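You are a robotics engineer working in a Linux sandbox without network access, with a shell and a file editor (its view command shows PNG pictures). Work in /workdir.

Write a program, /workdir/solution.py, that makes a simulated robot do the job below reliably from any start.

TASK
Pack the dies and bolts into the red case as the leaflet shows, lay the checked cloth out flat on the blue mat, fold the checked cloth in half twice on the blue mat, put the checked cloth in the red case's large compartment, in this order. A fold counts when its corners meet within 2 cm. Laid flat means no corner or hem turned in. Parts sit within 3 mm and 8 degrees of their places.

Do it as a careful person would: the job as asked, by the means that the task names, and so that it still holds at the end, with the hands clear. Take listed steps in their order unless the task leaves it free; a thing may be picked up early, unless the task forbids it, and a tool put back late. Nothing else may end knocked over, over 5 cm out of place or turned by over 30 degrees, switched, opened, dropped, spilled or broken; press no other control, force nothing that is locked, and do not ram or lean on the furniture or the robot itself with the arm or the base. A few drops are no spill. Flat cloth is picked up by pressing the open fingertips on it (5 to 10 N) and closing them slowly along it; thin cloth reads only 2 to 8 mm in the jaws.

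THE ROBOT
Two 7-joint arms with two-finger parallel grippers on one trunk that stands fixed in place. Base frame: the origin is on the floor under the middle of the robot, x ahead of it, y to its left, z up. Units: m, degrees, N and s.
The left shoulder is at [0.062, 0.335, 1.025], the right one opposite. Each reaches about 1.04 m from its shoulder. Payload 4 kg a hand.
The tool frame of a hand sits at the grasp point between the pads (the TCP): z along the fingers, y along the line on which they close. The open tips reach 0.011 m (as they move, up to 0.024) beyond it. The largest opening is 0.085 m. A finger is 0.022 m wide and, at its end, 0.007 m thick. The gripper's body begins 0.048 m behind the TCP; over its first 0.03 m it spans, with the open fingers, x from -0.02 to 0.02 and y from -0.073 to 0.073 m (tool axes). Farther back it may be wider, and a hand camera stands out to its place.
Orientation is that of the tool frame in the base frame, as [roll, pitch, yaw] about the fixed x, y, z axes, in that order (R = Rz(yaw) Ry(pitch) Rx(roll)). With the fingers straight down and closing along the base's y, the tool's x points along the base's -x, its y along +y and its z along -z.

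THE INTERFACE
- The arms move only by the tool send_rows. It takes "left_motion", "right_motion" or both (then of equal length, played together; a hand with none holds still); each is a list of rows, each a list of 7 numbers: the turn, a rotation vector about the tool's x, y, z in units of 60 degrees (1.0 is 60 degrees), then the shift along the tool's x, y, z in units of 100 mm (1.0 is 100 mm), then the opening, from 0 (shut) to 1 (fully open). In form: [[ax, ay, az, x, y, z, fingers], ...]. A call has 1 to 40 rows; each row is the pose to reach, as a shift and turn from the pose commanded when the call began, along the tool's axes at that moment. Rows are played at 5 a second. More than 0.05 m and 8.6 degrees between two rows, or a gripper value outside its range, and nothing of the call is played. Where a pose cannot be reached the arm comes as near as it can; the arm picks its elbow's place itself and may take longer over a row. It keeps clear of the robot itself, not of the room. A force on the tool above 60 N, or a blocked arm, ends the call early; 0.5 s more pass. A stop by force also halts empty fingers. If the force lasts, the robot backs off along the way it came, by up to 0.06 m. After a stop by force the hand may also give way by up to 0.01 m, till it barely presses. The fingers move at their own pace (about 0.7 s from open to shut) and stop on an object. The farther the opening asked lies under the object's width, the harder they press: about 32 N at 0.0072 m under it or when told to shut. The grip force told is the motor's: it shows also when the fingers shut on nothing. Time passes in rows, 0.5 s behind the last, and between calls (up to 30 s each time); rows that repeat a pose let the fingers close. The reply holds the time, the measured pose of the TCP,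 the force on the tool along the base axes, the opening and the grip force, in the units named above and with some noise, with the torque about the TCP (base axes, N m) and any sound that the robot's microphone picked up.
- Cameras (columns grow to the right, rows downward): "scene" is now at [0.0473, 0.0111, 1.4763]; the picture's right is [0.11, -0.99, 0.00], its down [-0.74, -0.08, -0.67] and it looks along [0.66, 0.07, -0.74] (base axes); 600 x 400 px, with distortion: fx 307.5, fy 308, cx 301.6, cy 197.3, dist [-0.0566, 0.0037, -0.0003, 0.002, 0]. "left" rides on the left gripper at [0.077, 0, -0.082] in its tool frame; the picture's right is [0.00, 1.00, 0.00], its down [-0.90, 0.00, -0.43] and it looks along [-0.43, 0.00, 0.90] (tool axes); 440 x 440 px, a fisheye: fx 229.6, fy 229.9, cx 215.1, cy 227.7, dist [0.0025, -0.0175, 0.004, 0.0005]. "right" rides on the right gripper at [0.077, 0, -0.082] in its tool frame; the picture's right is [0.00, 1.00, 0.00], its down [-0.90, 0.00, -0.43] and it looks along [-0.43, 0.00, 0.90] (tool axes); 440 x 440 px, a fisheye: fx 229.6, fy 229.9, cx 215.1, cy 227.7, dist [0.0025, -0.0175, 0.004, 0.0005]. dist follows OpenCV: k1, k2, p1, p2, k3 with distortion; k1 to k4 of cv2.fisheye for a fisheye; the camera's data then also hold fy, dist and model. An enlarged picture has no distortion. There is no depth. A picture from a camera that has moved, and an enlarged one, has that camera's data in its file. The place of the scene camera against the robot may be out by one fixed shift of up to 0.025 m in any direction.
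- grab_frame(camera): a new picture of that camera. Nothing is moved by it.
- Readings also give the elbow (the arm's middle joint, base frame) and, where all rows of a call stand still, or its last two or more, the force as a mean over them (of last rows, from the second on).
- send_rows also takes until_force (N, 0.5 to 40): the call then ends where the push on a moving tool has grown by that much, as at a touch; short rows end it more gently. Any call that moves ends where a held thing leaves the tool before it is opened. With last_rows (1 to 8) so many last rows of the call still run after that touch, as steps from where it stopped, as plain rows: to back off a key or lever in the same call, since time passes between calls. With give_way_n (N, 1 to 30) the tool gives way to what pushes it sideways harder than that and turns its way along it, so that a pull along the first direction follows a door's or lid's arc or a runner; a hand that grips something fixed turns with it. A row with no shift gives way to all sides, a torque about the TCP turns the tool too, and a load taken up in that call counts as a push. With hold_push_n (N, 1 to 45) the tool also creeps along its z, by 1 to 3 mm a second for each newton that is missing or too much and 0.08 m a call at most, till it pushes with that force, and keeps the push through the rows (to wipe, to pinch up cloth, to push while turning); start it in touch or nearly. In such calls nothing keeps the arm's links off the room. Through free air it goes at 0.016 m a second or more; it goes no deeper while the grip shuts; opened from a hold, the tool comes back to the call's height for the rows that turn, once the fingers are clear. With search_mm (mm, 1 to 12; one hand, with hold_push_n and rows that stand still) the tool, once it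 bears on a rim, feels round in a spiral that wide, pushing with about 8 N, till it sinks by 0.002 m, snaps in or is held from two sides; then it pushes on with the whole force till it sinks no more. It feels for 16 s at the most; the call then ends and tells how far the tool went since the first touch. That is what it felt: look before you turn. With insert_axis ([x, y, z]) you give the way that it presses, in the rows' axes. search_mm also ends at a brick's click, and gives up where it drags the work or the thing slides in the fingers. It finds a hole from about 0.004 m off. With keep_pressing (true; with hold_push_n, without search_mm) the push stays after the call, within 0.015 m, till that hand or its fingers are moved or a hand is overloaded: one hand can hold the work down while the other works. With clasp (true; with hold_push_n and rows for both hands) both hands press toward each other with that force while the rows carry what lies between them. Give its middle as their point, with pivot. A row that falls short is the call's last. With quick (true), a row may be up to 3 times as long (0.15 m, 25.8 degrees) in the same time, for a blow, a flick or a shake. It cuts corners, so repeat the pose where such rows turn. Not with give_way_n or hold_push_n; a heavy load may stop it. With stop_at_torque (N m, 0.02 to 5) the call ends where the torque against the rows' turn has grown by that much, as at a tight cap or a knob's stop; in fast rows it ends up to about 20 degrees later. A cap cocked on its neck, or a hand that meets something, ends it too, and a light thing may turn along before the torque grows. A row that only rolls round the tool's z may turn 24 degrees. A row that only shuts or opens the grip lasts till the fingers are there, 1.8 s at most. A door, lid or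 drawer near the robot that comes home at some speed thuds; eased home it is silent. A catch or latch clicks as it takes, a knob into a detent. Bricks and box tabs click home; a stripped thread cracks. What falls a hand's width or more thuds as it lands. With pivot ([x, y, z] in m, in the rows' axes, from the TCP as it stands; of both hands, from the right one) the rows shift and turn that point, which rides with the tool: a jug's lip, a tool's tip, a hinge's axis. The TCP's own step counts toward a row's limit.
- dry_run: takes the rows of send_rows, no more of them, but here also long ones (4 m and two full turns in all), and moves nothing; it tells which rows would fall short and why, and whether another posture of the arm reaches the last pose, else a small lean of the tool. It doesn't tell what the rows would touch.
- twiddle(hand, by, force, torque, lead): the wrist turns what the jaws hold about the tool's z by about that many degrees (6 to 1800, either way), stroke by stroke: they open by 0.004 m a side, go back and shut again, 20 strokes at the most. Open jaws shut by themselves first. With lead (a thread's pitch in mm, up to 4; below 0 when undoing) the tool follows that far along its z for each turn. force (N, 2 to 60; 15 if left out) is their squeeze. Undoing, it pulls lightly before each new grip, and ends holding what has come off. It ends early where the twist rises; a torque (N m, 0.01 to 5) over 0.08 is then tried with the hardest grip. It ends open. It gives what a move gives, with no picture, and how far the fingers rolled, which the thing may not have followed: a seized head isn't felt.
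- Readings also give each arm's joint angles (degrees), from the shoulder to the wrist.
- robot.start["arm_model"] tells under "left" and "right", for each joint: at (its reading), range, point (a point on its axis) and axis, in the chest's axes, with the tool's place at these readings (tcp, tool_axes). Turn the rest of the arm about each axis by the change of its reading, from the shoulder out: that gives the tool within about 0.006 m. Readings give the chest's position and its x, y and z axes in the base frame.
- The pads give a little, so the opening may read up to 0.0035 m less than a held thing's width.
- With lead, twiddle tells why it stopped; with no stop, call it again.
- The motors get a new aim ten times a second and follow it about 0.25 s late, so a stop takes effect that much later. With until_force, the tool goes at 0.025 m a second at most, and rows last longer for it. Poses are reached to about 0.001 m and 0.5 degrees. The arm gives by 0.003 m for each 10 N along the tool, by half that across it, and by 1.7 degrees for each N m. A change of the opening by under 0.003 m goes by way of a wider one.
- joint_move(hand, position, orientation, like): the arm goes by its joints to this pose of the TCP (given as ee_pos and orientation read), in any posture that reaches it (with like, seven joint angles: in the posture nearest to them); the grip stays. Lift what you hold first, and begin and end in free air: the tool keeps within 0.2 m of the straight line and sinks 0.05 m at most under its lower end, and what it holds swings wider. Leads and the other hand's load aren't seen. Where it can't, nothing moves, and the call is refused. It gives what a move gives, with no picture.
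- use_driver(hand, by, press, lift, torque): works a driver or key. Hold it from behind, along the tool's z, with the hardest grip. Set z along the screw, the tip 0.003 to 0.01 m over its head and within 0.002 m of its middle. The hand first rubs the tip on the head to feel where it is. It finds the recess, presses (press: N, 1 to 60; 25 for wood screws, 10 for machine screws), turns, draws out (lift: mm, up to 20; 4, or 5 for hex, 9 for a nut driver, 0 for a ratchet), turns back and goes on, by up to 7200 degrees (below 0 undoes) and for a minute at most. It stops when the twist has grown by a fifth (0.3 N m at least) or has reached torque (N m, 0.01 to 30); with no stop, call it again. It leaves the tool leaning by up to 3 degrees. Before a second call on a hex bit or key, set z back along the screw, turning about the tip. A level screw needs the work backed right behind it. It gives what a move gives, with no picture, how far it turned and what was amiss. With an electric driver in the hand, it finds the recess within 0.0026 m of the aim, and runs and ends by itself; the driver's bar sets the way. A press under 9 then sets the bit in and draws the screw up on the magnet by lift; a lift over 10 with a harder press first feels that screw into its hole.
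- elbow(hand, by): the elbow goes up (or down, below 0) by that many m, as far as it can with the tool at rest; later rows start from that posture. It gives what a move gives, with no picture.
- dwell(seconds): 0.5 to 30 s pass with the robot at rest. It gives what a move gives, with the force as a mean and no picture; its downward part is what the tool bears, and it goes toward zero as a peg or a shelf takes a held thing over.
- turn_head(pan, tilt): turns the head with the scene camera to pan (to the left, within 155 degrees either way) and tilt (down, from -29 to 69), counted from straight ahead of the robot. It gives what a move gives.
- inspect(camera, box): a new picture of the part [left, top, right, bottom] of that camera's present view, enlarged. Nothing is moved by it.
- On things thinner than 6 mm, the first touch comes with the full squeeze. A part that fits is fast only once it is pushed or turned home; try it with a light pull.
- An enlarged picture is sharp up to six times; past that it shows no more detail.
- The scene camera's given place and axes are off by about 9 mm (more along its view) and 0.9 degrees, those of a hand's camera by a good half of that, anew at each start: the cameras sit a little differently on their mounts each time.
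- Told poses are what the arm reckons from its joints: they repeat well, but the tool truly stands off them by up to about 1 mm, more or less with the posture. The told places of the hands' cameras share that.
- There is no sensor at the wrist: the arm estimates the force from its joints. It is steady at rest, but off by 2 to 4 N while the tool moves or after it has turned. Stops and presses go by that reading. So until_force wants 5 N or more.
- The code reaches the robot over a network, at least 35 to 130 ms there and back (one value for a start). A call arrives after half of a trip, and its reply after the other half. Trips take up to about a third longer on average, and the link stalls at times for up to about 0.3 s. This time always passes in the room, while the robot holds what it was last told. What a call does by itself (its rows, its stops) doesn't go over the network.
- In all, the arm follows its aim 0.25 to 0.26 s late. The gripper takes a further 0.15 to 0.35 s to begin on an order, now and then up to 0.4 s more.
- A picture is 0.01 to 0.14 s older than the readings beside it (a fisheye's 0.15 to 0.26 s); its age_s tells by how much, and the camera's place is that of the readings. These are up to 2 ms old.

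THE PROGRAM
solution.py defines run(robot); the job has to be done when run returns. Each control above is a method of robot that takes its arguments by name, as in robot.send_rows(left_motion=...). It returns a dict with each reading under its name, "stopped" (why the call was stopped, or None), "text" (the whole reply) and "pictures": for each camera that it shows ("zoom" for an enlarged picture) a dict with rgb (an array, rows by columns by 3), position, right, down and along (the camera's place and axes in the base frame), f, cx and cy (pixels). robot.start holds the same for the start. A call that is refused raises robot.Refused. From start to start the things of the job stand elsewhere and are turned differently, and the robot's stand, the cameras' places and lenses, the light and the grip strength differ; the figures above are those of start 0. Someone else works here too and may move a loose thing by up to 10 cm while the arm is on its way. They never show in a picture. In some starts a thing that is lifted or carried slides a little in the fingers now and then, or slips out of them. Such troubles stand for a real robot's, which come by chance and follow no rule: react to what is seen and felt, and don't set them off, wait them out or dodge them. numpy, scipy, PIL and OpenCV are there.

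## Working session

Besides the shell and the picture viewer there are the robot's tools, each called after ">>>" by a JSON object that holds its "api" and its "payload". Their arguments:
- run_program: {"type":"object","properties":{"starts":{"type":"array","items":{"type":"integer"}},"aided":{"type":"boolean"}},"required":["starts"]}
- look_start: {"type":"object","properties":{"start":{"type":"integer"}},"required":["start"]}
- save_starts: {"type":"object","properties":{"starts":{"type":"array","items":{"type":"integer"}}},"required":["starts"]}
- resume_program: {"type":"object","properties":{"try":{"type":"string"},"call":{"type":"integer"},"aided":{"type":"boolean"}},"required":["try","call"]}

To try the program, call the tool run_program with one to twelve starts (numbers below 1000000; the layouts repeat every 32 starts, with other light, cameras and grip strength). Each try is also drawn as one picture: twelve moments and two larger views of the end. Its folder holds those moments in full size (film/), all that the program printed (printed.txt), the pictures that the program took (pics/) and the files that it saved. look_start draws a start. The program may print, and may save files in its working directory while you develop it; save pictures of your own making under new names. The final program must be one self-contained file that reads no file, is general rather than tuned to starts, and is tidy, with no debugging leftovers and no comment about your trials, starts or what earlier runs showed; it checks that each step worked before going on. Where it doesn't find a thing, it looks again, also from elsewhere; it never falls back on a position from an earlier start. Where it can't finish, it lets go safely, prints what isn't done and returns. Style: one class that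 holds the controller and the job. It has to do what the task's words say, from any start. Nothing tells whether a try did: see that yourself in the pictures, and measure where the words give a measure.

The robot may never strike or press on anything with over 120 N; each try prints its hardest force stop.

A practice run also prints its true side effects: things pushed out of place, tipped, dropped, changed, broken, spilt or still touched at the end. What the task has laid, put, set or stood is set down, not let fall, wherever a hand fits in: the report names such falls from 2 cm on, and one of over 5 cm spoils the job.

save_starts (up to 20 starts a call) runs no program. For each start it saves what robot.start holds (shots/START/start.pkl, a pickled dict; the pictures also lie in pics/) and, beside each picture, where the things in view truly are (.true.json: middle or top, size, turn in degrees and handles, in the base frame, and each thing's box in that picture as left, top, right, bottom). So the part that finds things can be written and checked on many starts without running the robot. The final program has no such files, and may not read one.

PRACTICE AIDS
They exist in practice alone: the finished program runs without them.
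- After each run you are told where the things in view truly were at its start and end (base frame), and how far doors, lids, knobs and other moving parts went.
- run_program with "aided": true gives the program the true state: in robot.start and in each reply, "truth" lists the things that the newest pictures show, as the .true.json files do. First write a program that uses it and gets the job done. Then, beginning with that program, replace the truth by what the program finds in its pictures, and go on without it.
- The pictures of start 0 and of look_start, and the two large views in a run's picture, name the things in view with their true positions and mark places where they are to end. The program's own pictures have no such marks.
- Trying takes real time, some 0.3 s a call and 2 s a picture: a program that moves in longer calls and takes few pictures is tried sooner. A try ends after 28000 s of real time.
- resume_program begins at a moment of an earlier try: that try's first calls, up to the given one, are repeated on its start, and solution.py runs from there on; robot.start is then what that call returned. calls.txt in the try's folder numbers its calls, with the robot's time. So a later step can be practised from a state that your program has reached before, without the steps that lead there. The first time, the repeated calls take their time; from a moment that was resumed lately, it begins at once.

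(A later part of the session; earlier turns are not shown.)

```bash
cd /workdir && cat src/10_arm.py src/20_vision.py
```

```text
class DieSetJob:
    """The controller of the two arms, and the job that they do."""

    def __init__(self, robot):
        self.robot = robot
        self.readings = dict(robot.start)
        self.arm_model = robot.start["arm_model"]
        self.gap = dict.fromkeys(HANDS, OPEN)
        # The table frame (x, y, z, heading) in the base frame, as each arm and the head see it.
        self.frame = {name: np.array([0, 0, USUAL_TABLE_HEIGHT, 0]) for name in (*HANDS, "scene")}
        # How each camera truly sits on its mount: a shift and a turn in the camera's own axes.
        self.mount = {name: np.zeros(6) for name in self.frame}
        self.white_balance = dict.fromkeys(self.frame, 1.0)
        # The told place and axes of each hand's camera in its tool frame.
        self.lens = {}
        self.first_pictures = {name: self.prepare(robot.start["pictures"][name], name)
                               for name in self.frame}
        self.table_ends = [-np.inf, np.inf]
        self.front_edge = -MAT_HALF[0]
        self.near_hand, self.far_hand = HANDS
        self.rest = {}
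        self.resting_arm = {}
        self.case = None
        self.loose = []
        self.mirages = []
        self.lost_at = SEARCH_SPOTS[0]
        self.setbacks = 0
        self.packer = None
        self.packed = []
        self.fixtures = np.zeros((0, 2))
        self.heap = np.zeros((0, 2))
        self.lifted_by = []
        self.chance = np.random.default_rng(0)

    # ------------------------------------------------------------------ readings

    def call(self, control, **arguments):
        reply = getattr(self.robot, control)(**arguments)
        self.readings.update(reply)
        return reply

    def to_table(self, name, point, axes):
        """A base-frame point and axes, as told for an arm or camera, in the table frame."""
        turn = Rotation.from_euler("z", -self.frame[name][3], degrees=True).as_matrix()
        return turn @ (np.asarray(point) - self.frame[name][:3]), turn @ axes

    def joints(self, hand):
        return np.array(self.readings[hand + "_joint angles"], float)

    def width(self, hand):
        return self.readings[hand + "_gripper_width"]

    def shoulder(self, hand):
        point = np.add(self.readings["chest position"], self.arm_model[hand]["point"][1])
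        return self.to_table(hand, point, np.eye(3))[0]

    def outward(self, hand, points):
        """The heading from the hand's shoulder to points."""
        return bearing(np.asarray(points)[..., :2] - self.shoulder(hand)[:2])

    def handedness(self, hand):
        """+1 where the arm's first and last joints count to the left, else -1."""
        return np.sign(self.arm_model[hand]["axis"][0][2])

    def pose(self, hand):
        """The hand's measured pose; its heading counts on as the wrist is wound."""
        place = self.to_table(hand, self.readings[hand + "_ee_pos"], np.eye(3))[0]
        roll, pitch, yaw = self.readings[hand + "_orientation"]
        wound = self.outward(hand, place) + 0.5 * self.handedness(hand) * self.joints(hand)[6]
        heading = wound + wrap(yaw - self.frame[hand][3] - wound)
        return np.array([*place, heading, -pitch, wrap(roll - 180), self.gap[hand]])

    def nearest_hand(self, point):
        return min(HANDS, key=lambda hand: length(self.shoulder(hand)[:2] - point[:2]))

    def other(self, hand):
        return HANDS[1 - HANDS.index(hand)]

    # ------------------------------------------------------------------ the arms' model

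    def chain(self, hand, joints):
        """For rows of joint angles: the joints' points and axes, the TCP and the tool's axes."""
        model = self.arm_model[hand]
        shift, turn = self.to_table(hand, self.readings["chest position"], np.eye(3))
        turn = np.tile(turn, (len(joints), 1, 1))
        points, axes = [], []
        for point, axis, angles in zip(np.array(model["point"]), unit(np.array(model["axis"])),
                                       np.radians(joints - model["at"]).T):
            points.append(turn @ point + shift)
            axes.append(turn @ axis)
            turn = turn @ Rotation.from_rotvec(angles[:, None] * axis).as_matrix()
            shift = points[-1] - turn @ point
        return (np.stack(points, 1), np.stack(axes, 1), turn @ model["tcp"] + shift,
                turn @ np.transpose(model["tool_axes"]))

    def follow(self, hand, joints, poses, rounds, swivels=True):
        """Joint angles that reach the poses by the least change, as the arm itself picks them.

        Also tells which of them get there, with some play left in every joint."""
        goal_axes = tool_axes(poses)
        for _ in range(rounds):
            points, axes, tcp, tool = self.chain(hand, joints)
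            twist = Rotation.from_matrix(goal_axes @ tool.transpose(0, 2, 1)).as_rotvec()
            error = np.concatenate([poses[..., :3] - tcp, 0.3 * twist], axis=1)
            effect = np.concatenate([np.cross(axes, tcp[:, None] - points), 0.3 * axes], axis=2)
            effect[:, 2] *= swivels
            square = effect.transpose(0, 2, 1) @ effect + 2e-5 * np.eye(6)
            step = np.degrees(effect @ np.linalg.solve(square, error[..., None]))[..., 0]
            joints = joints + step / np.maximum(1, np.abs(step).max(1, keepdims=True) / 20)
        low, high = np.transpose(self.arm_model[hand]["range"])
        play = np.minimum(joints - low, high - joints).min(1)
        return joints, (length(error) < 0.002) & (play > 6) & (joints[:, 3] > 15)

    def postures(self, hand, poses, swivel=0.0):
        """Elbow-up joint angles for rows of poses, and which poses are within reach."""
        out = self.outward(hand, poses[:, :3] - 0.3 * tool_axes(poses)[:, :, 2])
        sign = self.handedness(hand)
        seeds = np.stack(np.broadcast_arrays(
            sign * (out + self.frame[hand][3]) + 0.6 * swivel, 35.0, swivel, 80.0, -0.6 * swivel,
            60.0, sign * wrap(poses[:, HEADING] - out)), axis=1)
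        return self.follow(hand, seeds, poses, 14, swivels=False)

    def hand_balls(self, poses):
        """The middles of the balls that cover a hand, for rows of poses."""
        x, y, y_by_gap, z, z_by_reach, _ = HAND_BALLS.T
        gap = poses[:, GAP, None]
        local = np.stack(np.broadcast_arrays(x, y + y_by_gap * gap,
                                             z + z_by_reach * tip_reach(gap)), axis=-1)
        return poses[:, None, :3] + local @ tool_axes(poses).transpose(0, 2, 1)

    def arm_balls(self, hand, joints, poses):
        """The middles of the balls that cover the hand, the upper arm and the forearm."""
        points = self.chain(hand, joints)[0]
        upper_arm = np.linspace(points[:, 1], points[:, 3], 5, endpoint=False, axis=1)
        forearm = np.linspace(points[:, 3], points[:, 5], 6, axis=1)
        return np.concatenate([self.hand_balls(poses), upper_arm, forearm], axis=1)

    def room_clearance(self, balls):
        """Room left to walls at the table's ends, to the table, and to the leaflet's stand."""
        x, y, z = np.moveaxis(balls, -1, 0)
        sides = np.minimum(y - self.table_ends[0], self.table_ends[1] - y)
        behind = MAT_HALF[0] + 0.04 + 0.45 * z - x
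        return np.minimum((np.minimum(sides, behind) - ARM_RADII).min(-1),
                          (z - ARM_RADII + 0.012)[..., FINGER_BALLS:].min(-1))

    def arms_clearance(self, balls, others):
        """Room left between two arms, each given by the middles of its balls."""
        radii = ARM_RADII[FINGER_BALLS:]
        gaps = length(balls[..., FINGER_BALLS:, None, :] - others[..., None, FINGER_BALLS:, :])
        return (gaps - radii[:, None] - radii).min((-1, -2))

    def usable(self, hand, poses, margin=0.012):
        """Which of the poses the hand can take with a well-bent arm, clear of the room and of
        the other arm's resting place."""
        joints, reached = self.postures(hand, poses)
        balls = self.arm_balls(hand, joints, poses)
        apart = self.arms_clearance(balls, self.resting_arm[self.other(hand)]) > 0.02
        bent = (joints[:, 3] > 30) & (joints[:, 5] > 12) & (joints[:, 5] < 104)
        unwound = (np.abs(joints[:, 4]) < 100) & (np.abs(joints[:, 6]) < 158)
        return reached & bent & unwound & apart & (self.room_clearance(balls) > margin)

    def sweep(self, hand, joints, path):
        """From each of several postures: the arm's balls along a path, and the least room left."""
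        swept, least = [], np.full(len(joints), np.inf)
        for pose in path:
            poses = np.tile(pose, (len(joints), 1))
            joints, reached = self.follow(hand, joints, poses, 3)
            swept.append(self.arm_balls(hand, joints, poses))
            elbow = np.abs(swept[-1][:, ELBOW_BALL, Y, None] - self.table_ends).min(1)
            room = np.minimum(self.room_clearance(swept[-1]), elbow - ARM_RADII[ELBOW_BALL] - 0.02)
            least = np.minimum(least, np.where(reached, room, -0.1))
        return np.array(swept), least

    def rehearse(self, ways):
        """The postures in which the arms best set out on their ways, and the room they then keep.

        An elbow drifts as its hand moves, so it may have to be swivelled beforehand."""
        paths, swivels = self.paths(ways, 0.045), np.arange(-45.0, 46, 15)
        starts, swept, merits = [], [], []
        for hand in HANDS:
            now = self.pose(hand)
            postures, reached = self.postures(hand, np.tile(now, (len(swivels), 1)), swivels)
            starts.append(np.vstack([self.joints(hand), postures[reached & (hand in ways)]]))
            effort = np.abs(starts[-1] - starts[-1][0]).max(1)
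            balls, room = self.sweep(hand, starts[-1], paths.get(hand, [now]))
            swept.append(balls)
            merits.append(np.minimum(room, 0.004) - 2e-5 * effort - 0.002 * (effort > 0))
        apart = self.arms_clearance(swept[0][:, :, None], swept[1][:, None]).min(0)
        merit = merits[0][:, None] + merits[1] + np.minimum(apart, 0.004)
        best = np.unravel_index(np.argmax(merit), merit.shape)
        return merit[best], {hand: joints[index] for hand, joints, index in zip(HANDS, starts, best) if index}

    # ------------------------------------------------------------------ moving

    def unwound(self, hand, pose, before):
        """The pose with its heading counted the way that the wrist can get there."""
        pose = np.array(pose, float)
        small_turn = abs(wrap(pose[HEADING] - before[HEADING])) < 20
        middle = before[HEADING] if small_turn else self.outward(hand, pose)
        pose[HEADING] = middle + wrap(pose[HEADING] - middle)
        return pose

    def paths(self, ways, step):
        """Cuts each hand's way (a list of poses) into rows, the hands keeping in step."""
        paths = {hand: [self.pose(hand)] for hand in ways}
        for goals in zip(*ways.values()):
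            goals = {hand: self.unwound(hand, goal, paths[hand][-1])
                     for hand, goal in zip(ways, goals)}
            moves = np.abs([goal - paths[hand][-1] for hand, goal in goals.items()])
            turns = np.hypot(moves[:, HEADING] + moves[:, ROLL], moves[:, PITCH])
            count = int(np.ceil(max(length(moves[:, :3]).max() / step, turns.max() / 8, 1) - 1e-6))
            for hand, goal in goals.items():
                rows = np.linspace(paths[hand][-1], goal, count + 1)[1:]
                paths[hand].extend(changed(rows, gap=goal[GAP]))
        return {hand: np.array(path[1:]) for hand, path in paths.items()}

    def move(self, ways, step=0.045, **options):
        """Moves hands straight from pose to pose; returns why they stopped early, or None."""
        while any(map(len, ways.values())):
            paths, motions = self.paths(ways, step), {}
            for hand, path in paths.items():
                now, rows = self.pose(hand), path[:40]
                axes = tool_axes(now)
                turns = Rotation.from_matrix(axes.T @ tool_axes(rows)).as_rotvec(degrees=True)
                motions[hand + "_motion"] = np.column_stack([
                    turns / 60, (rows[:, :3] - now[:3]) @ axes / 0.1,
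                    np.clip(rows[:, GAP] / OPEN, 0, 1)]).tolist()
                self.gap[hand] = rows[-1, GAP]
            reply = self.call("send_rows", **motions, **options)
            emptied = re.search(r"row (\d+) \((\w+).*left the tool", reply["stopped"] or "")
            short = re.search(r"row (\d+):.*?short by ([\d.]+) m", reply["text"])
            # Whoever carries a thing checks the grip afterwards, and a corner cut on the way does
            # no harm: such moves are seen through.
            if emptied:
                self.lost_at = self.pose(emptied[2])[:2]
            elif reply["stopped"]:
                return reply["stopped"]
            elif short and (float(short[2]) > 0.015 or int(short[1]) == len(path)):
                return short[0]
            done = int(emptied[1]) - 1 if emptied else int(short[1]) if short else 40
            ways = {hand: path[done:] for hand, path in paths.items()}
        return None

    def swing_to(self, hand, pose, joints):
        """Takes the arm to a pose by its joints, ending in the given posture."""
        frame = self.frame[hand]
        position = at_height(turned(pose[:2], frame[3]), pose[Z]) + frame[:3]
        orientation = wrap(np.array([180 + pose[ROLL], -pose[PITCH], pose[HEADING] + frame[3]]))
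        self.call("joint_move", hand=hand, position=position.tolist(),
                  orientation=orientation.tolist(), like=joints.tolist())

    def swivel(self, hand, angle):
        """Swings the elbow round; near the table in small steps, which keep the hand in its place."""
        pose, now = self.pose(hand), self.joints(hand)[2]
        count = int(abs(angle - now) / (20 if pose[Z] < 0.12 else 50)) + 1
        for step in np.linspace(now, angle, count + 1)[1:]:
            with contextlib.suppress(self.robot.Refused):
                self.swing_to(hand, pose, self.postures(hand, pose[None], step)[0][0])

    def go(self, *alternatives, step=0.045):
        """Moves hands along the first of some alternative ways that leaves room, or else the best."""
        rehearsed = []
        for ways in alternatives:
            rehearsed.append((*self.rehearse(ways), ways))
            if rehearsed[-1][0] > 0.011:
                break
        _, postures, ways = max(rehearsed, key=lambda result: result[0])
        for hand, joints in postures.items():
            self.swivel(hand, joints[2])
        if stopped := self.move(ways, step):
            raise RuntimeError(f"an arm is held up ({stopped})")

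    def travel(self, goals, height=0.11):
        """Takes hands to their goals above the things on the table: together, in turn, or by way
        of their resting places."""
        def way(hand, manner):
            now, goal = self.pose(hand), goals[hand]
            up, over = (changed(pose, z=max(pose[Z], height)) for pose in (now, goal))
< truncated lines 280-289 >
...self, picture, camera):
        """A picture just taken, ready for use.  A hand's camera is placed by the hand's own pose."""
        axes = np.column_stack([picture["right"], picture["down"], picture["along"]])
        place = picture["position"]
        if camera in HANDS:
            tcp = np.array(self.readings[camera + "_ee_pos"])
            tool = Rotation.from_euler("xyz", self.readings[camera + "_orientation"], True).as_matrix()
            place = tcp + tool @ self.lens.setdefault(camera, ((place - tcp) @ tool, tool.T @ axes))[0]
        return dict(picture, camera=camera, position=place, axes=axes, edges={},
                    rgb=np.asarray(picture["rgb"], np.float32))

    def camera_pose(self, picture):
        """Where the camera of a picture truly stood, and its axes (right, down, along)."""
        place, axes = self.to_table(picture["camera"], picture["position"], picture["axes"])
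        return self.remount(picture["camera"], place, axes)

    def remount(self, camera, place, axes):
        mount = self.mount[camera]
        return place + axes @ mount[:3], axes @ Rotation.from_rotvec(mount[3:]).as_matrix()

    def project(self, picture, points, camera_pose=None):
        """The pixels (column, row) at which points show in a picture."""
        place, axes = camera_pose or self.camera_pose(picture)
        seen = (points - place) @ axes
        if picture.get("model") == "fisheye":
            off_axis = np.maximum(length(seen[..., :2]), 1e-9)
            angle = np.minimum(np.arctan2(off_axis, seen[..., 2]), 1.5)
            bent = angle * np.polyval([*picture["dist"][::-1], 1], angle ** 2)
            flat = seen[..., :2] * (bent / off_axis)[..., None]
        else:
            flat = seen[..., :2] / np.maximum(seen[..., 2:], 1e-3)
            if "dist" in picture:
                k1, k2, _, _, k3 = picture["dist"]
                flat = flat * np.polyval([k3, k2, k1, 1], np.minimum(length(flat), 1.6) ** 2)[..., None]
        focus = (picture["f"], picture.get("fy", picture["f"]))
        return flat * focus + (picture["cx"], picture["cy"])

    def colours(self, picture, points):
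        return sample(picture["rgb"], self.project(picture, points)) * self.white_balance[picture["camera"]]

    def in_sight(self, picture, points):
        """Which points show in a hand's picture, clear of the fingers."""
        place, axes = self.camera_pose(picture)
        _, down, along = np.moveaxis((points - place) @ axes, -1, 0)
        return np.isfinite(self.colours(picture, points)[..., 0]) & (down < 0.21 * along)

    def photograph(self, camera):
        return self.prepare(self.call("grab_frame", camera=camera)["pictures"][camera], camera)

    def enlarge(self, hand, points):
        """An enlarged picture, from a hand's camera, of the space around the given points."""
        pose, (place, axes) = self.pose(hand), self.lens[hand]
        camera = self.remount(hand, pose[:3] + tool_axes(pose) @ place, tool_axes(pose) @ axes)
        whole = self.first_pictures[hand]
        pixels = self.project(whole, points.reshape(-1, 3), camera)
        size = np.array(whole["rgb"].shape[1::-1])
        low = np.clip(pixels.min(0), 0, size - 40)
        box = np.concatenate([low, np.clip(pixels.max(0), low + 40, size)]).round().astype(int)
        reply = self.call("inspect", camera=hand, box=box.tolist())
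        return self.prepare(reply["pictures"]["zoom"], hand)

    def viewpoint(self, hand, target, radius, distance, turn=0.0, slant=0.0):
        """A pose from which the camera sees a disc on the table past the open fingers.

        It comes as near as the arm allows to the wished turn of the hand from the arm's
        direction, and to the wished slant of the line of sight from the vertical."""
        turns, slants = combinations(np.arange(-120, 121, 15), np.arange(-15, 61, 5)).T
        lens_tilt = np.degrees(np.arcsin(-self.lens[hand][1][0, 2]))
        tilt = lens_tilt + min(11 - np.degrees(np.arctan2(radius, distance)), 0)
        sight = (Rotation.from_euler("z", self.outward(hand, target), degrees=True)
                 * Rotation.from_euler("y", -slants[:, None], degrees=True))
        tool = (sight * Rotation.from_euler("z", turns[:, None], degrees=True)
                * Rotation.from_euler("xy", (180, -tilt), degrees=True))
        places = at_height(target, 0) + sight.apply(UP) * distance - tool.apply(self.lens[hand][0])
        poses = poses_from(places, tool, OPEN)
        cost = 0.3 * np.abs(turns - turn) + np.abs(slants - slant)
        good = self.usable(hand, poses, 0.03) & (poses[:, Z] > 0.09) & (poses[:, PITCH] < 70)
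        if not good.any():
            raise RuntimeError(f"the {hand} hand finds no place to look from")
        return poses[good][np.argmin(cost[good])]

    def support(self, picture, points, tangents, blur):
        """How well the picture's edges bear out a contour, or each of a stack of contours."""
        if blur not in picture["edges"]:
            picture["edges"][blur] = edge_map(picture["rgb"] * self.white_balance[picture["camera"]], blur)
        pixels = self.project(picture, points)
        along = self.project(picture, points + 0.1 * tangents) - pixels
        edges = np.nan_to_num(sample(picture["edges"][blur], pixels))
        fits = (edges * direction(2 * bearing(along))).sum(-1)
        return (fits * length(along)).sum(-1) / length(along).sum(-1)

    def match(self, pictures, contours, pivot, freedoms, blur=1.2, stiffness=0.0):
        """The shift, and the turn about a pivot, that lay contours best on their pictures' edges.

        Each freedom is a twist that may be taken up to once either way.  Also returns the support."""
        best, spread = np.zeros(len(freedoms)), np.eye(len(freedoms)) * 0.35
        for count in (200 * len(freedoms), *[40 * len(freedoms)] * (2 + len(freedoms))):
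            tries = np.vstack([best, self.chance.multivariate_normal(best, spread, count)]).clip(-1, 1)
            shifts, turns = np.split(tries @ freedoms, 2, axis=1)
            turning = Rotation.from_rotvec(-turns).as_matrix()
            scores = np.mean([
                self.support(picture, (points - pivot) @ turning + pivot + shifts[:, None],
                             tangents @ turning, blur)
                for picture, (points, tangents) in zip(pictures, contours)], axis=0)
            order = np.argsort(stiffness * length(tries) - scores)[:len(tries) // 12]
            best = tries[order[0]]
            spread = (tries[order] - best).T @ (tries[order] - best) / len(order) / 2
        return shifts[order[0]], Rotation.from_rotvec(turns[order[0]]), scores[order[0]]

    # ------------------------------------------------------------------ the workplace

    def find_mat(self, pictures):
        """Sets the table frame roughly from the blue patch in the pictures, if it is there."""
        step = 0.005
        ground = level_grid((0.5, 0), (0.7, 1.0), step)
        for frame in self.frame.values():
            frame[:] = 0, 0, USUAL_TABLE_HEIGHT, 0
        blue = np.any([is_mat(self.colours(p, at_height(ground, 0))) for p in pictures], axis=0)
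        patch = largest_patch(cv2.morphologyEx(blue.astype(np.uint8), cv2.MORPH_OPEN, disc(2)))
        if patch.sum() * step ** 2 < 2.4 * MAT_HALF.prod():
            return False
        centre, sides, angle = cv2.minAreaRect(ground[patch].astype(np.float32))
        heading = bearing(centre) + wrap(angle - bearing(centre), 90)
        for frame in self.frame.values():
            frame[:] = *centre, USUAL_TABLE_HEIGHT, heading
        return bool(np.abs(np.array(sides) - MAT_HALF.sum()).max() < 0.07)

    def find_table_ends(self, pictures):
        """Finds where the table top's colour ends to either side: a wall may stand there."""
        step = 0.004
        for index, side in enumerate((-1, 1)):
            strip = level_grid((-0.03, MAT_HALF[1] + 0.33), (0.15, 0.32), step) * (1, side)
            ends = []
            for picture in pictures:
                rgb = self.colours(picture, at_height(strip, 0))
                tint = np.where(rgb.max(-1) > 50, redness(rgb), np.nan)
                drop = np.nan_to_num(tint[:, :-6] - tint[:, 6:])
                share = ((drop > 0.04) & (tint[:, :-6] < 0.12) & (tint[:, 6:] < -0.01)).mean(0)
                wide = np.flatnonzero(share > 0.6)
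                if len(wide):
                    ends.append(abs(strip[0, int(wide[wide < wide[0] + 8].mean()) + 3, 1]))
            if ends:
                self.table_ends[index] = side * np.median(ends)

    def find_front_edge(self, pictures):
        """Finds where the table top ends between the mat and the robot."""
        strip = level_grid((-MAT_HALF[0] - 0.046, 0), (0.04, 0.15), 0.002)
        rgb = np.hstack([self.colours(picture, at_height(strip, 0)) for picture in pictures])
        change = np.median(np.nan_to_num(length(rgb[2:] - rgb[:-2])), axis=1)
        self.front_edge = strip[np.argmax(change) + 1, 0, X]

    def mat_edges(self, picture, reach):
        """Points on the mat's edges, the edges' directions, and the pixels where they show."""
        outward = np.repeat(direction(np.arange(4) * 90.0), 40, axis=0)
        along = turned(outward, 90)
        points = (outward + along * np.tile(np.linspace(-0.93, 0.93, 40), 4)[:, None]) * MAT_HALF
        offsets = np.linspace(-reach, reach, 61)
        lines = at_height(points[:, None] + outward[:, None] * offsets[:, None], MAT_TOP)
        rgb = self.colours(picture, lines)
        blue = np.nan_to_num(rgb[..., 2] - rgb[..., 0])
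        inner, outer = np.median(blue[:, :12], axis=1), np.median(blue[:, -12:], axis=1)
        share = (blue - outer[:, None]) / np.maximum(inner - outer, 1)[:, None]
        edge = (np.clip(2 * share - 0.5, 0, 1).sum(1) - 30.5) * (offsets[1] - offsets[0])
        good = (is_mat(rgb[:, :12]).all(1) & ~is_mat(rgb[:, -12:]).any(1)
                & (rgb[:, -12:].min((1, 2)) > 0.7 * rgb[:, 0, 1]))
        pixels = self.project(picture, at_height(points + outward * edge[:, None], MAT_TOP))
        return points[good], along[good], pixels[good]

    def finger_column(self, hand, picture):
        """The column at which the fingertips' middle shows in a picture just taken."""
        axes, tips, half = tool_axes(self.pose(hand)), tips_middle(self.pose(hand)), FINGER_WIDTH / 2
        thick, long = PAD
        pad = np.array([(half, 0, 0), (half, 0, -long), (half, thick, -long), (half, thick, 0),
                        (half, 0, 0), (-half, 0, 0), (-half, 0, -long)]) + (0, OPEN / 2, 0)
        for reach, blur in ((0.009, 2.5), (0.002, 1.2)):
            contour = along_lines(*(tips + pad * (1, side, 1) @ axes.T for side in (-1, 1)))
            tips = tips + self.match([picture], [contour], tips, twists(np.eye(3) * reach), blur)[0]
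        return self.project(picture, tips)[0]

    def calibrate(self, hand, pictures):
        """Fits the table frame and the camera's seat to the mat's edges in the pictures, and to
        the open fingers in the last of them."""
        def misfit(values):
            self.frame[hand], self.mount[hand] = values[:4], values[4:10]
            errors = [values[4:7] / 0.02, values[7:10] / 0.03, values[10:] / 0.5,
                      [(values[Z] - USUAL_TABLE_HEIGHT) / 0.002] * 30]
            if column:
                errors.append([self.project(pictures[-1], tips_middle(self.pose(hand)))[0] - column] * 60)
            for picture, (points, along, pixels) in zip(pictures, edges):
                here = self.project(picture, at_height(points, MAT_TOP))
                ahead = self.project(picture, at_height(points + 0.002 * along, MAT_TOP))
                errors.append(((pixels - here) * turned(unit(ahead - here), 90)).sum(1) + values[10])
            return np.concatenate(errors)

        mat = self.colours(pictures[-1], at_height(level_grid((0, 0), 0.12, 0.005), 0))
        self.white_balance[hand] = MAT_COLOUR / np.median(mat[is_mat(mat)], axis=0)
        values = np.concatenate([self.frame[hand], self.mount[hand], [0]])
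        for reach in (0.04, 0.02, 0.01, 0.008):
            edges = [self.mat_edges(picture, reach) for picture in pictures]
            column = reach < 0.02 and self.finger_column(hand, pictures[-1])
            values = least_squares(misfit, values, loss="soft_l1", f_scale=0.3, x_scale="jac").x
            errors = misfit(values)
        if len(errors) < 150 or np.median(np.abs(errors)) > 0.6:
            raise RuntimeError(f"the {hand} camera's pictures of the mat do not agree")
        return errors

    def off_walls(self, pose):
        """The pose moved so far from the walls that the hand can turn right round."""
        pose = np.array(pose, float)
        pose[Y] = np.clip(pose[Y], self.table_ends[0] + 0.15, self.table_ends[1] - 0.15)
        return pose

    def resting_pose(self, hand):
        """A pose on the hand's own side in which the arm is out of the other one's way."""
        shoulder = self.shoulder(hand)
        aside = 0.12 * np.sign(shoulder[Y] - self.shoulder(self.other(hand))[Y])
        return self.off_walls([shoulder[X] + 0.32, shoulder[Y] + aside, 0.2, 0, 0, 0, OPEN])

    def find_workplace(self):
        """Finds the mat and the walls, brings the arms into working posture, and calibrates."""
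        pictures = list(self.first_pictures.values())
        pan, tilt = self.readings["head pan, tilt"]
        for turn in (25, -25, 60, -60, None):
            if self.find_mat(pictures):
                break
            if turn is None:
                raise RuntimeError("the blue mat is not to be seen")
            self.call("turn_head", pan=pan + turn, tilt=tilt)
            pictures.append(self.photograph("scene"))
        self.find_table_ends(pictures)
        self.near_hand, self.far_hand = sorted(HANDS, key=lambda h: length(self.shoulder(h)[:2]))
        for hand in (self.far_hand, self.near_hand):
            pose = self.pose(hand)
            if self.off_walls(pose)[Y] != pose[Y]:
                self.move({hand: [self.off_walls(pose)]})
            self.rest[hand] = self.resting_pose(hand)
            joints = self.postures(hand, self.rest[hand][None])[0]
            self.resting_arm[hand] = self.arm_balls(hand, joints, self.rest[hand][None])
            self.swing_to(hand, self.rest[hand], joints[0])
        for hand in (self.far_hand, self.near_hand):
            views = [self.first_pictures[hand]]
            for distance, turn, slant in ((0.27, -75, 0), (0.33, 0, 40), (0.27, 75, 0)):
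                self.take_turn(hand, self.viewpoint(hand, np.zeros(2), 0.15, distance, turn, slant))
                views.append(self.photograph(hand))
            self.calibrate(hand, views)
        self.find_table_ends(views)
        self.find_front_edge(views)

    def take_turn(self, hand, goal, height=0.11):
        """Takes one hand to a pose, while the other one makes room."""
        self.travel({**self.rest, hand: goal}, height)
```

```bash
cd /workdir && tail -n 10 src/10_arm.py && cat src/30_see.py
```

```text
        def way(hand, manner):
            now, goal = self.pose(hand), goals[hand]
            up, over = (changed(pose, z=max(pose[Z], height)) for pose in (now, goal))
            between = {"straight": [], "first": [over], "last": [up], "round": [self.rest[hand]]}
            return [up, *between[manner], over, goal, goal, goal]

        manners = [("straight",) * 2, ("first", "last"), ("last", "first"), ("round",) * 2]
        self.go(*({hand: way(hand, manner) for hand, manner in zip(goals, both)}
                  for both in manners[:len(goals) ** 2]))


    # ------------------------------------------------------------------ seeing the case and the parts

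    def look_twice(self, spot, half, turn=0):
        """Two pictures of a stretch of the table, from above and at a slant, by the nearer hand."""
        hand, pictures = self.nearest_hand(spot), []
        area = at_height(level_grid(spot, half, 0.01), 0.02)
        for slant in (5, 35):
            self.take_turn(hand, self.viewpoint(hand, spot, 0.17, 0.32, turn, slant))
            pictures.append(self.enlarge(hand, area))
        return pictures

    def in_case(self, points, z=0.0):
        """Level points of the case, at a height over its underside, in the table frame."""
        return at_height(turned(points, self.case[3]), z) + self.case[:3]

    def case_walls(self):
        """Points along the upper edges of the case's walls, and the walls' directions."""
        corners = CASE_HALF * [(1, 1), (1, -1), (-1, -1), (-1, 1), (1, 1)]
        divider = [(DIVIDER, side * CASE_HALF[1]) for side in (-1, 1)]
        return along_lines(self.in_case(corners, CASE_HEIGHT), self.in_case(divider, CASE_HEIGHT))

    def mouths(self, seats):
        """Points round the mouths of some of the case's holes, and the rims' directions."""
        rims = [(seat, direction(np.arange(0, 360, 7.5)) * radius) for seat in seats
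                for radius in (seat.radius, BUSH_RADIUS)[:1 + (seat.shape == BOLT)]]
        return (np.vstack([self.in_case(seat.place + rim, seat.height) for seat, rim in rims]),
                np.vstack([at_height(turned(unit(rim), self.case[3] + 90) * 0.002, 0) for _, rim in rims]))

    def fit_case(self, pictures, seats, freedoms, blur):
        """Shifts the case's known place till the mouths of some holes fit; returns their support."""
        pivot = self.in_case(np.mean([seat.place for seat in seats], axis=0))
        shift, turn, support = self.match(pictures, [self.mouths(seats)] * len(pictures), pivot, freedoms, blur)
        self.case = np.append(pivot + shift + turn.apply(self.case[:3] - pivot),
                              self.case[3] + turn.as_rotvec(degrees=True)[2])
        return support

    def red_patch(self, pictures):
        """The rough place and heading of the case, from the red in some pictures; None if unseen."""
        step = 0.003
        ground = level_grid((0, 0), (MAT_HALF[0] + 0.08, 0.7), step)
        red = np.any([redness(self.colours(p, at_height(ground, 0.015))) > 0.15 for p in pictures], axis=0)
        patch = largest_patch(cv2.morphologyEx(red.astype(np.uint8), cv2.MORPH_CLOSE, disc(2)))
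        if patch.sum() * step ** 2 < 0.008:
            return None
        centre, sides, angle = cv2.minAreaRect(ground[patch].astype(np.float32))
        to_pockets = bearing(centre - ground[patch].mean(0))
        return np.array([*centre, 0, to_pockets + wrap(angle + 90 * np.argmax(sides) - to_pockets, 180)])

    def find_case(self):
        """Finds the case in the head's view, then exactly with a hand's camera."""
        guess = self.red_patch([self.photograph("scene")]) if self.case is None else self.case
        for spot in [guess] * (guess is not None) + [np.array([0, y]) for y in (-0.35, 0, -0.2, 0.25)]:
            hand = self.nearest_hand(spot)
            self.take_turn(hand, self.viewpoint(hand, spot[:2], 0.22, 0.36))
            self.case = self.red_patch([self.photograph(hand)])
            if self.case is None:
                continue
            pockets = self.in_case(np.mean([seat.place for seat in SEATS], axis=0))[:2]
            pictures = self.look_twice(pockets, 0.11)
            for reach, blur in ((0.016, 4), (0.005, 2), (0.002, 1.2)):
                freedoms = twists(np.diag([reach, reach, 0.002]), [UP * reach * 400])
                support = self.fit_case(pictures, SEATS, freedoms, blur)
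            self.note("CASE", self.case, support)
            if support > 0.3:
                self.packer = self.nearest_hand(pockets)
                return pictures
        raise RuntimeError("the red case is not to be seen")

    def floor_at(self, points):
        """The height of what a part would rest on at level points."""
        inside = turned(points - self.case[:2], -self.case[3])
        floor = np.where(inside[..., X] > DIVIDER, SEATS[0].height, CASE_FLOOR)
        return self.case[Z] + np.where((np.abs(inside) < CASE_HALF).all(-1), floor,
                                       MAT_TOP * (np.abs(points) < MAT_HALF).all(-1))

    def steel_at(self, pictures, points):
        """Which points look like steel in every picture that shows them, and in two at the least."""
        shown = np.array([self.in_sight(picture, points) for picture in pictures])
        steel = np.array([is_steel(self.colours(picture, points)) for picture in pictures])
        inside = np.abs(points[..., Y] - np.clip(points[..., Y], *np.add(self.table_ends, (0.01, -0.01))))
        return (steel | ~shown).all(0) & (shown.sum(0) >= 2) & (inside == 0)

    def refine(self, pictures, seen, freedoms, blur=1.2, stiffness=0.0):
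        """A sighting moved, within some freedoms, to where it fits the pictures best."""
        shape, base, axis, _ = seen
        contours = [contour_of(shape, base, axis, self.camera_pose(picture)[0]) for picture in pictures]
        pivot = base + axis * (shape.height - 0.005)
        shift, turn, support = self.match(pictures, contours, pivot, freedoms, blur, stiffness)
        return Sighting(shape, pivot + shift + turn.apply(base - pivot), turn.apply(axis), support)

    def sightings_of(self, pictures, ground, shape, axis):
        """The likeliest places, among level points, for a part that rests with its axis so."""
        lift = shape.drums[0][0] * length(axis[:2]) + shape.height * (axis[Z] < -0.5)
        bases = at_height(ground, self.floor_at(ground) + lift)
        bases = bases[self.steel_at(pictures, bases + axis * (shape.height - 0.003))]
        tiles = np.floor(bases[:, :2] / 0.04) @ (1, 100)
        found = []
        for tile in np.unique(tiles):
            near = bases[tiles == tile]
            base = near[len(near) // 2]
            around = base + axis * (shape.height - 0.003) + at_height(level_grid((0, 0), 0.03, 0.03), 0)
            shares = np.array([self.in_sight(picture, around).mean() for picture in pictures])
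            views = [p for p, share in zip(pictures, shares) if share >= np.sort(shares)[-2]]
            contours = [contour_of(shape, base, axis, self.camera_pose(p)[0]) for p in views]
            support = np.mean([self.support(p, points[::2] + near[:, None] - base, tangents[::2], 1.3)
                               for p, (points, tangents) in zip(views, contours)], axis=0)
            found.append((views, Sighting(shape, near[support.argmax()], axis, support.max())))
        found.sort(key=lambda entry: -entry[1].support)
        return [self.refine(views, seen, twists(np.eye(3) * 0.003), 0.9) for views, seen in found[:5]]

    def resting_axes(self, shape):
        """The directions that a part's axis can have once it has toppled."""
        rise = (shape.drums[-1][0] - shape.drums[0][0]) / (0.6 * shape.height)
        return [-UP, *unit(at_height(direction(np.arange(0, 360, 15.0)), rise))]

    def is_genuine(self, pictures, seen):
        """Tells a standing spigot die from a bush, by the light spot in its middle."""
        if "spigot" not in seen.shape.name or seen.axis[Z] < 0.9:
            return True
        top = seen.base + seen.axis * seen.shape.height
        rings = top + np.multiply.outer((0.002, 0.006), at_height(direction(np.arange(0, 360, 30)), 0))
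        middle, around = np.mean([self.colours(picture, rings).mean((1, 2)) for picture in pictures
                                  if self.in_sight(picture, rings).all()] or [(0, 0)], axis=0)
        return middle > around

    def waiting_seats(self, shape=None):
        return [seat for seat in SEATS if seat not in self.packed and shape in (None, seat.shape)]

    def is_seated(self, seat, pictures):
        """Whether the pictures show a part right down in its place.  An empty pocket shows red."""
        mouth = self.in_case(level_grid(seat.place, 0.6 * seat.radius, 0.001), seat.height)
        if np.mean([redness(self.colours(picture, mouth)) > 0.15 for picture in pictures]) > 0.4:
            return False
        seen = Sighting(seat.shape, self.in_case(seat.place, CASE_FLOOR), UP, 0)
        freedoms = twists(np.diag([0.0012, 0.0012, 0.002]))
        support = min(self.refine([picture], seen, freedoms).support for picture in pictures)
        self.note("SEATED", seat.shape.name, np.zeros(3), round(support, 2))
        return support > 0.3

    def check_case(self):
        """Finds the case anew, and which parts sit in it."""
        pictures = self.find_case()
        self.packed = [seat for seat in SEATS if self.is_seated(seat, pictures)]
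        self.case[Z] = 0

    def merit(self, seen):
        """How far a sighting is to be trusted.  A small shape fits by chance more easily, and so
        does a toppled one among the edges of the case."""
        let_down = sum(other.shape == seen.shape and length(other.base - seen.base) < 0.015
                       for other in self.mirages)
        doubtful = seen.axis[Z] < 0.9 and self.floor_at(seen.base[:2]) > MAT_TOP
        return seen.support + 12 * (seen.shape.radius - BOLT.radius) - 0.1 * (let_down + doubtful)

    def add_parts(self, pictures, ground, kinds, least=0.33):
        """Adds missing parts of some kinds (shape, axis), as seen on a stretch of ground, to the
        loose ones: the best sightings that do not rule each other out."""
        def middle(seen):
            return (seen.base + seen.axis * seen.shape.height / 2)[:2]

        def missing(shape):
            return sum(seen.shape == shape for seen in self.loose) < len(self.waiting_seats(shape))

        found = [seen for shape, axis in kinds if missing(shape)
                 for seen in self.sightings_of(pictures, ground, shape, axis)]
        for seen in sorted(found, key=self.merit, reverse=True):
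            free = all(length(middle(seen) - middle(other)) > 0.9 * (seen.shape.radius + other.shape.radius)
                       for other in self.loose + self.packed_parts())
            likely = min(seen.support, self.merit(seen)) > least and self.is_genuine(pictures, seen)
            if likely and free and missing(seen.shape):
                self.loose.append(seen)

    def packed_parts(self):
        return [Sighting(seat.shape, self.in_case(seat.place, CASE_FLOOR), UP, 1) for seat in self.packed]

    def survey(self, spots, wanted=None, least=0.33):
        """Looks over the table round some spots for the parts, and for what else lies in the way.

        A wanted shape that is not seen standing is also looked for toppled."""
        half = np.array([0.17, 0.15])
        turn = self.chance.uniform(-40, 40) if self.setbacks else 0
        pictures = [picture for spot in spots for picture in self.look_twice(spot, half, turn)]
        ground = np.vstack([level_grid(np.round(spot, 2), half, 0.002).reshape(-1, 2) for spot in spots])
        ground = np.unique(ground.round(3), axis=0)
        self.add_parts(pictures, ground, [(shape, UP) for shape in SHAPES])
        if wanted and all(seen.shape != wanted for seen in self.loose):
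            self.add_parts(pictures, ground, [(wanted, axis) for axis in self.resting_axes(wanted)], least)
        self.note("SURVEY", *[f"{s.shape.name} {s.base.round(3)} {s.axis.round(1) if s.axis[Z] < .9 else ''} {s.support:.2f};" for s in self.loose])
        return pictures, ground

    def map_table(self):
        """Finds the parts, the heap of cloth, and whatever else of steel stands among them."""
        self.loose = []
        pictures, ground = self.survey(SEARCH_SPOTS[:3])
        steel = ground[self.steel_at(pictures, at_height(ground, 0.018))][::3]
        for seen in self.loose:
            steel = steel[length(steel - seen.base[:2]) > seen.shape.radius + 0.012]
        self.fixtures = steel
        self.heap = np.vstack([self.heap_in(picture) for picture in pictures[::2]])

    def find_part(self, shape):
        """A loose part of this shape, the nearest to the case; looked for where it is not known."""
        spots = [self.lost_at, *SEARCH_SPOTS, *self.in_case([(0.05, 0), (-0.07, -0.1)])[:, :2]]
        for least, spot in [*itertools.product((0.33, 0.24), spots), (None, None)]:
            known = [seen for seen in self.loose if seen.shape == shape]
            if known:
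                return min(known, key=lambda seen: length(seen.base[:2] - self.case[:2]))
            if least:
                self.survey([spot], shape, least)
        raise RuntimeError(f"the {shape.name} is not to be found")
```

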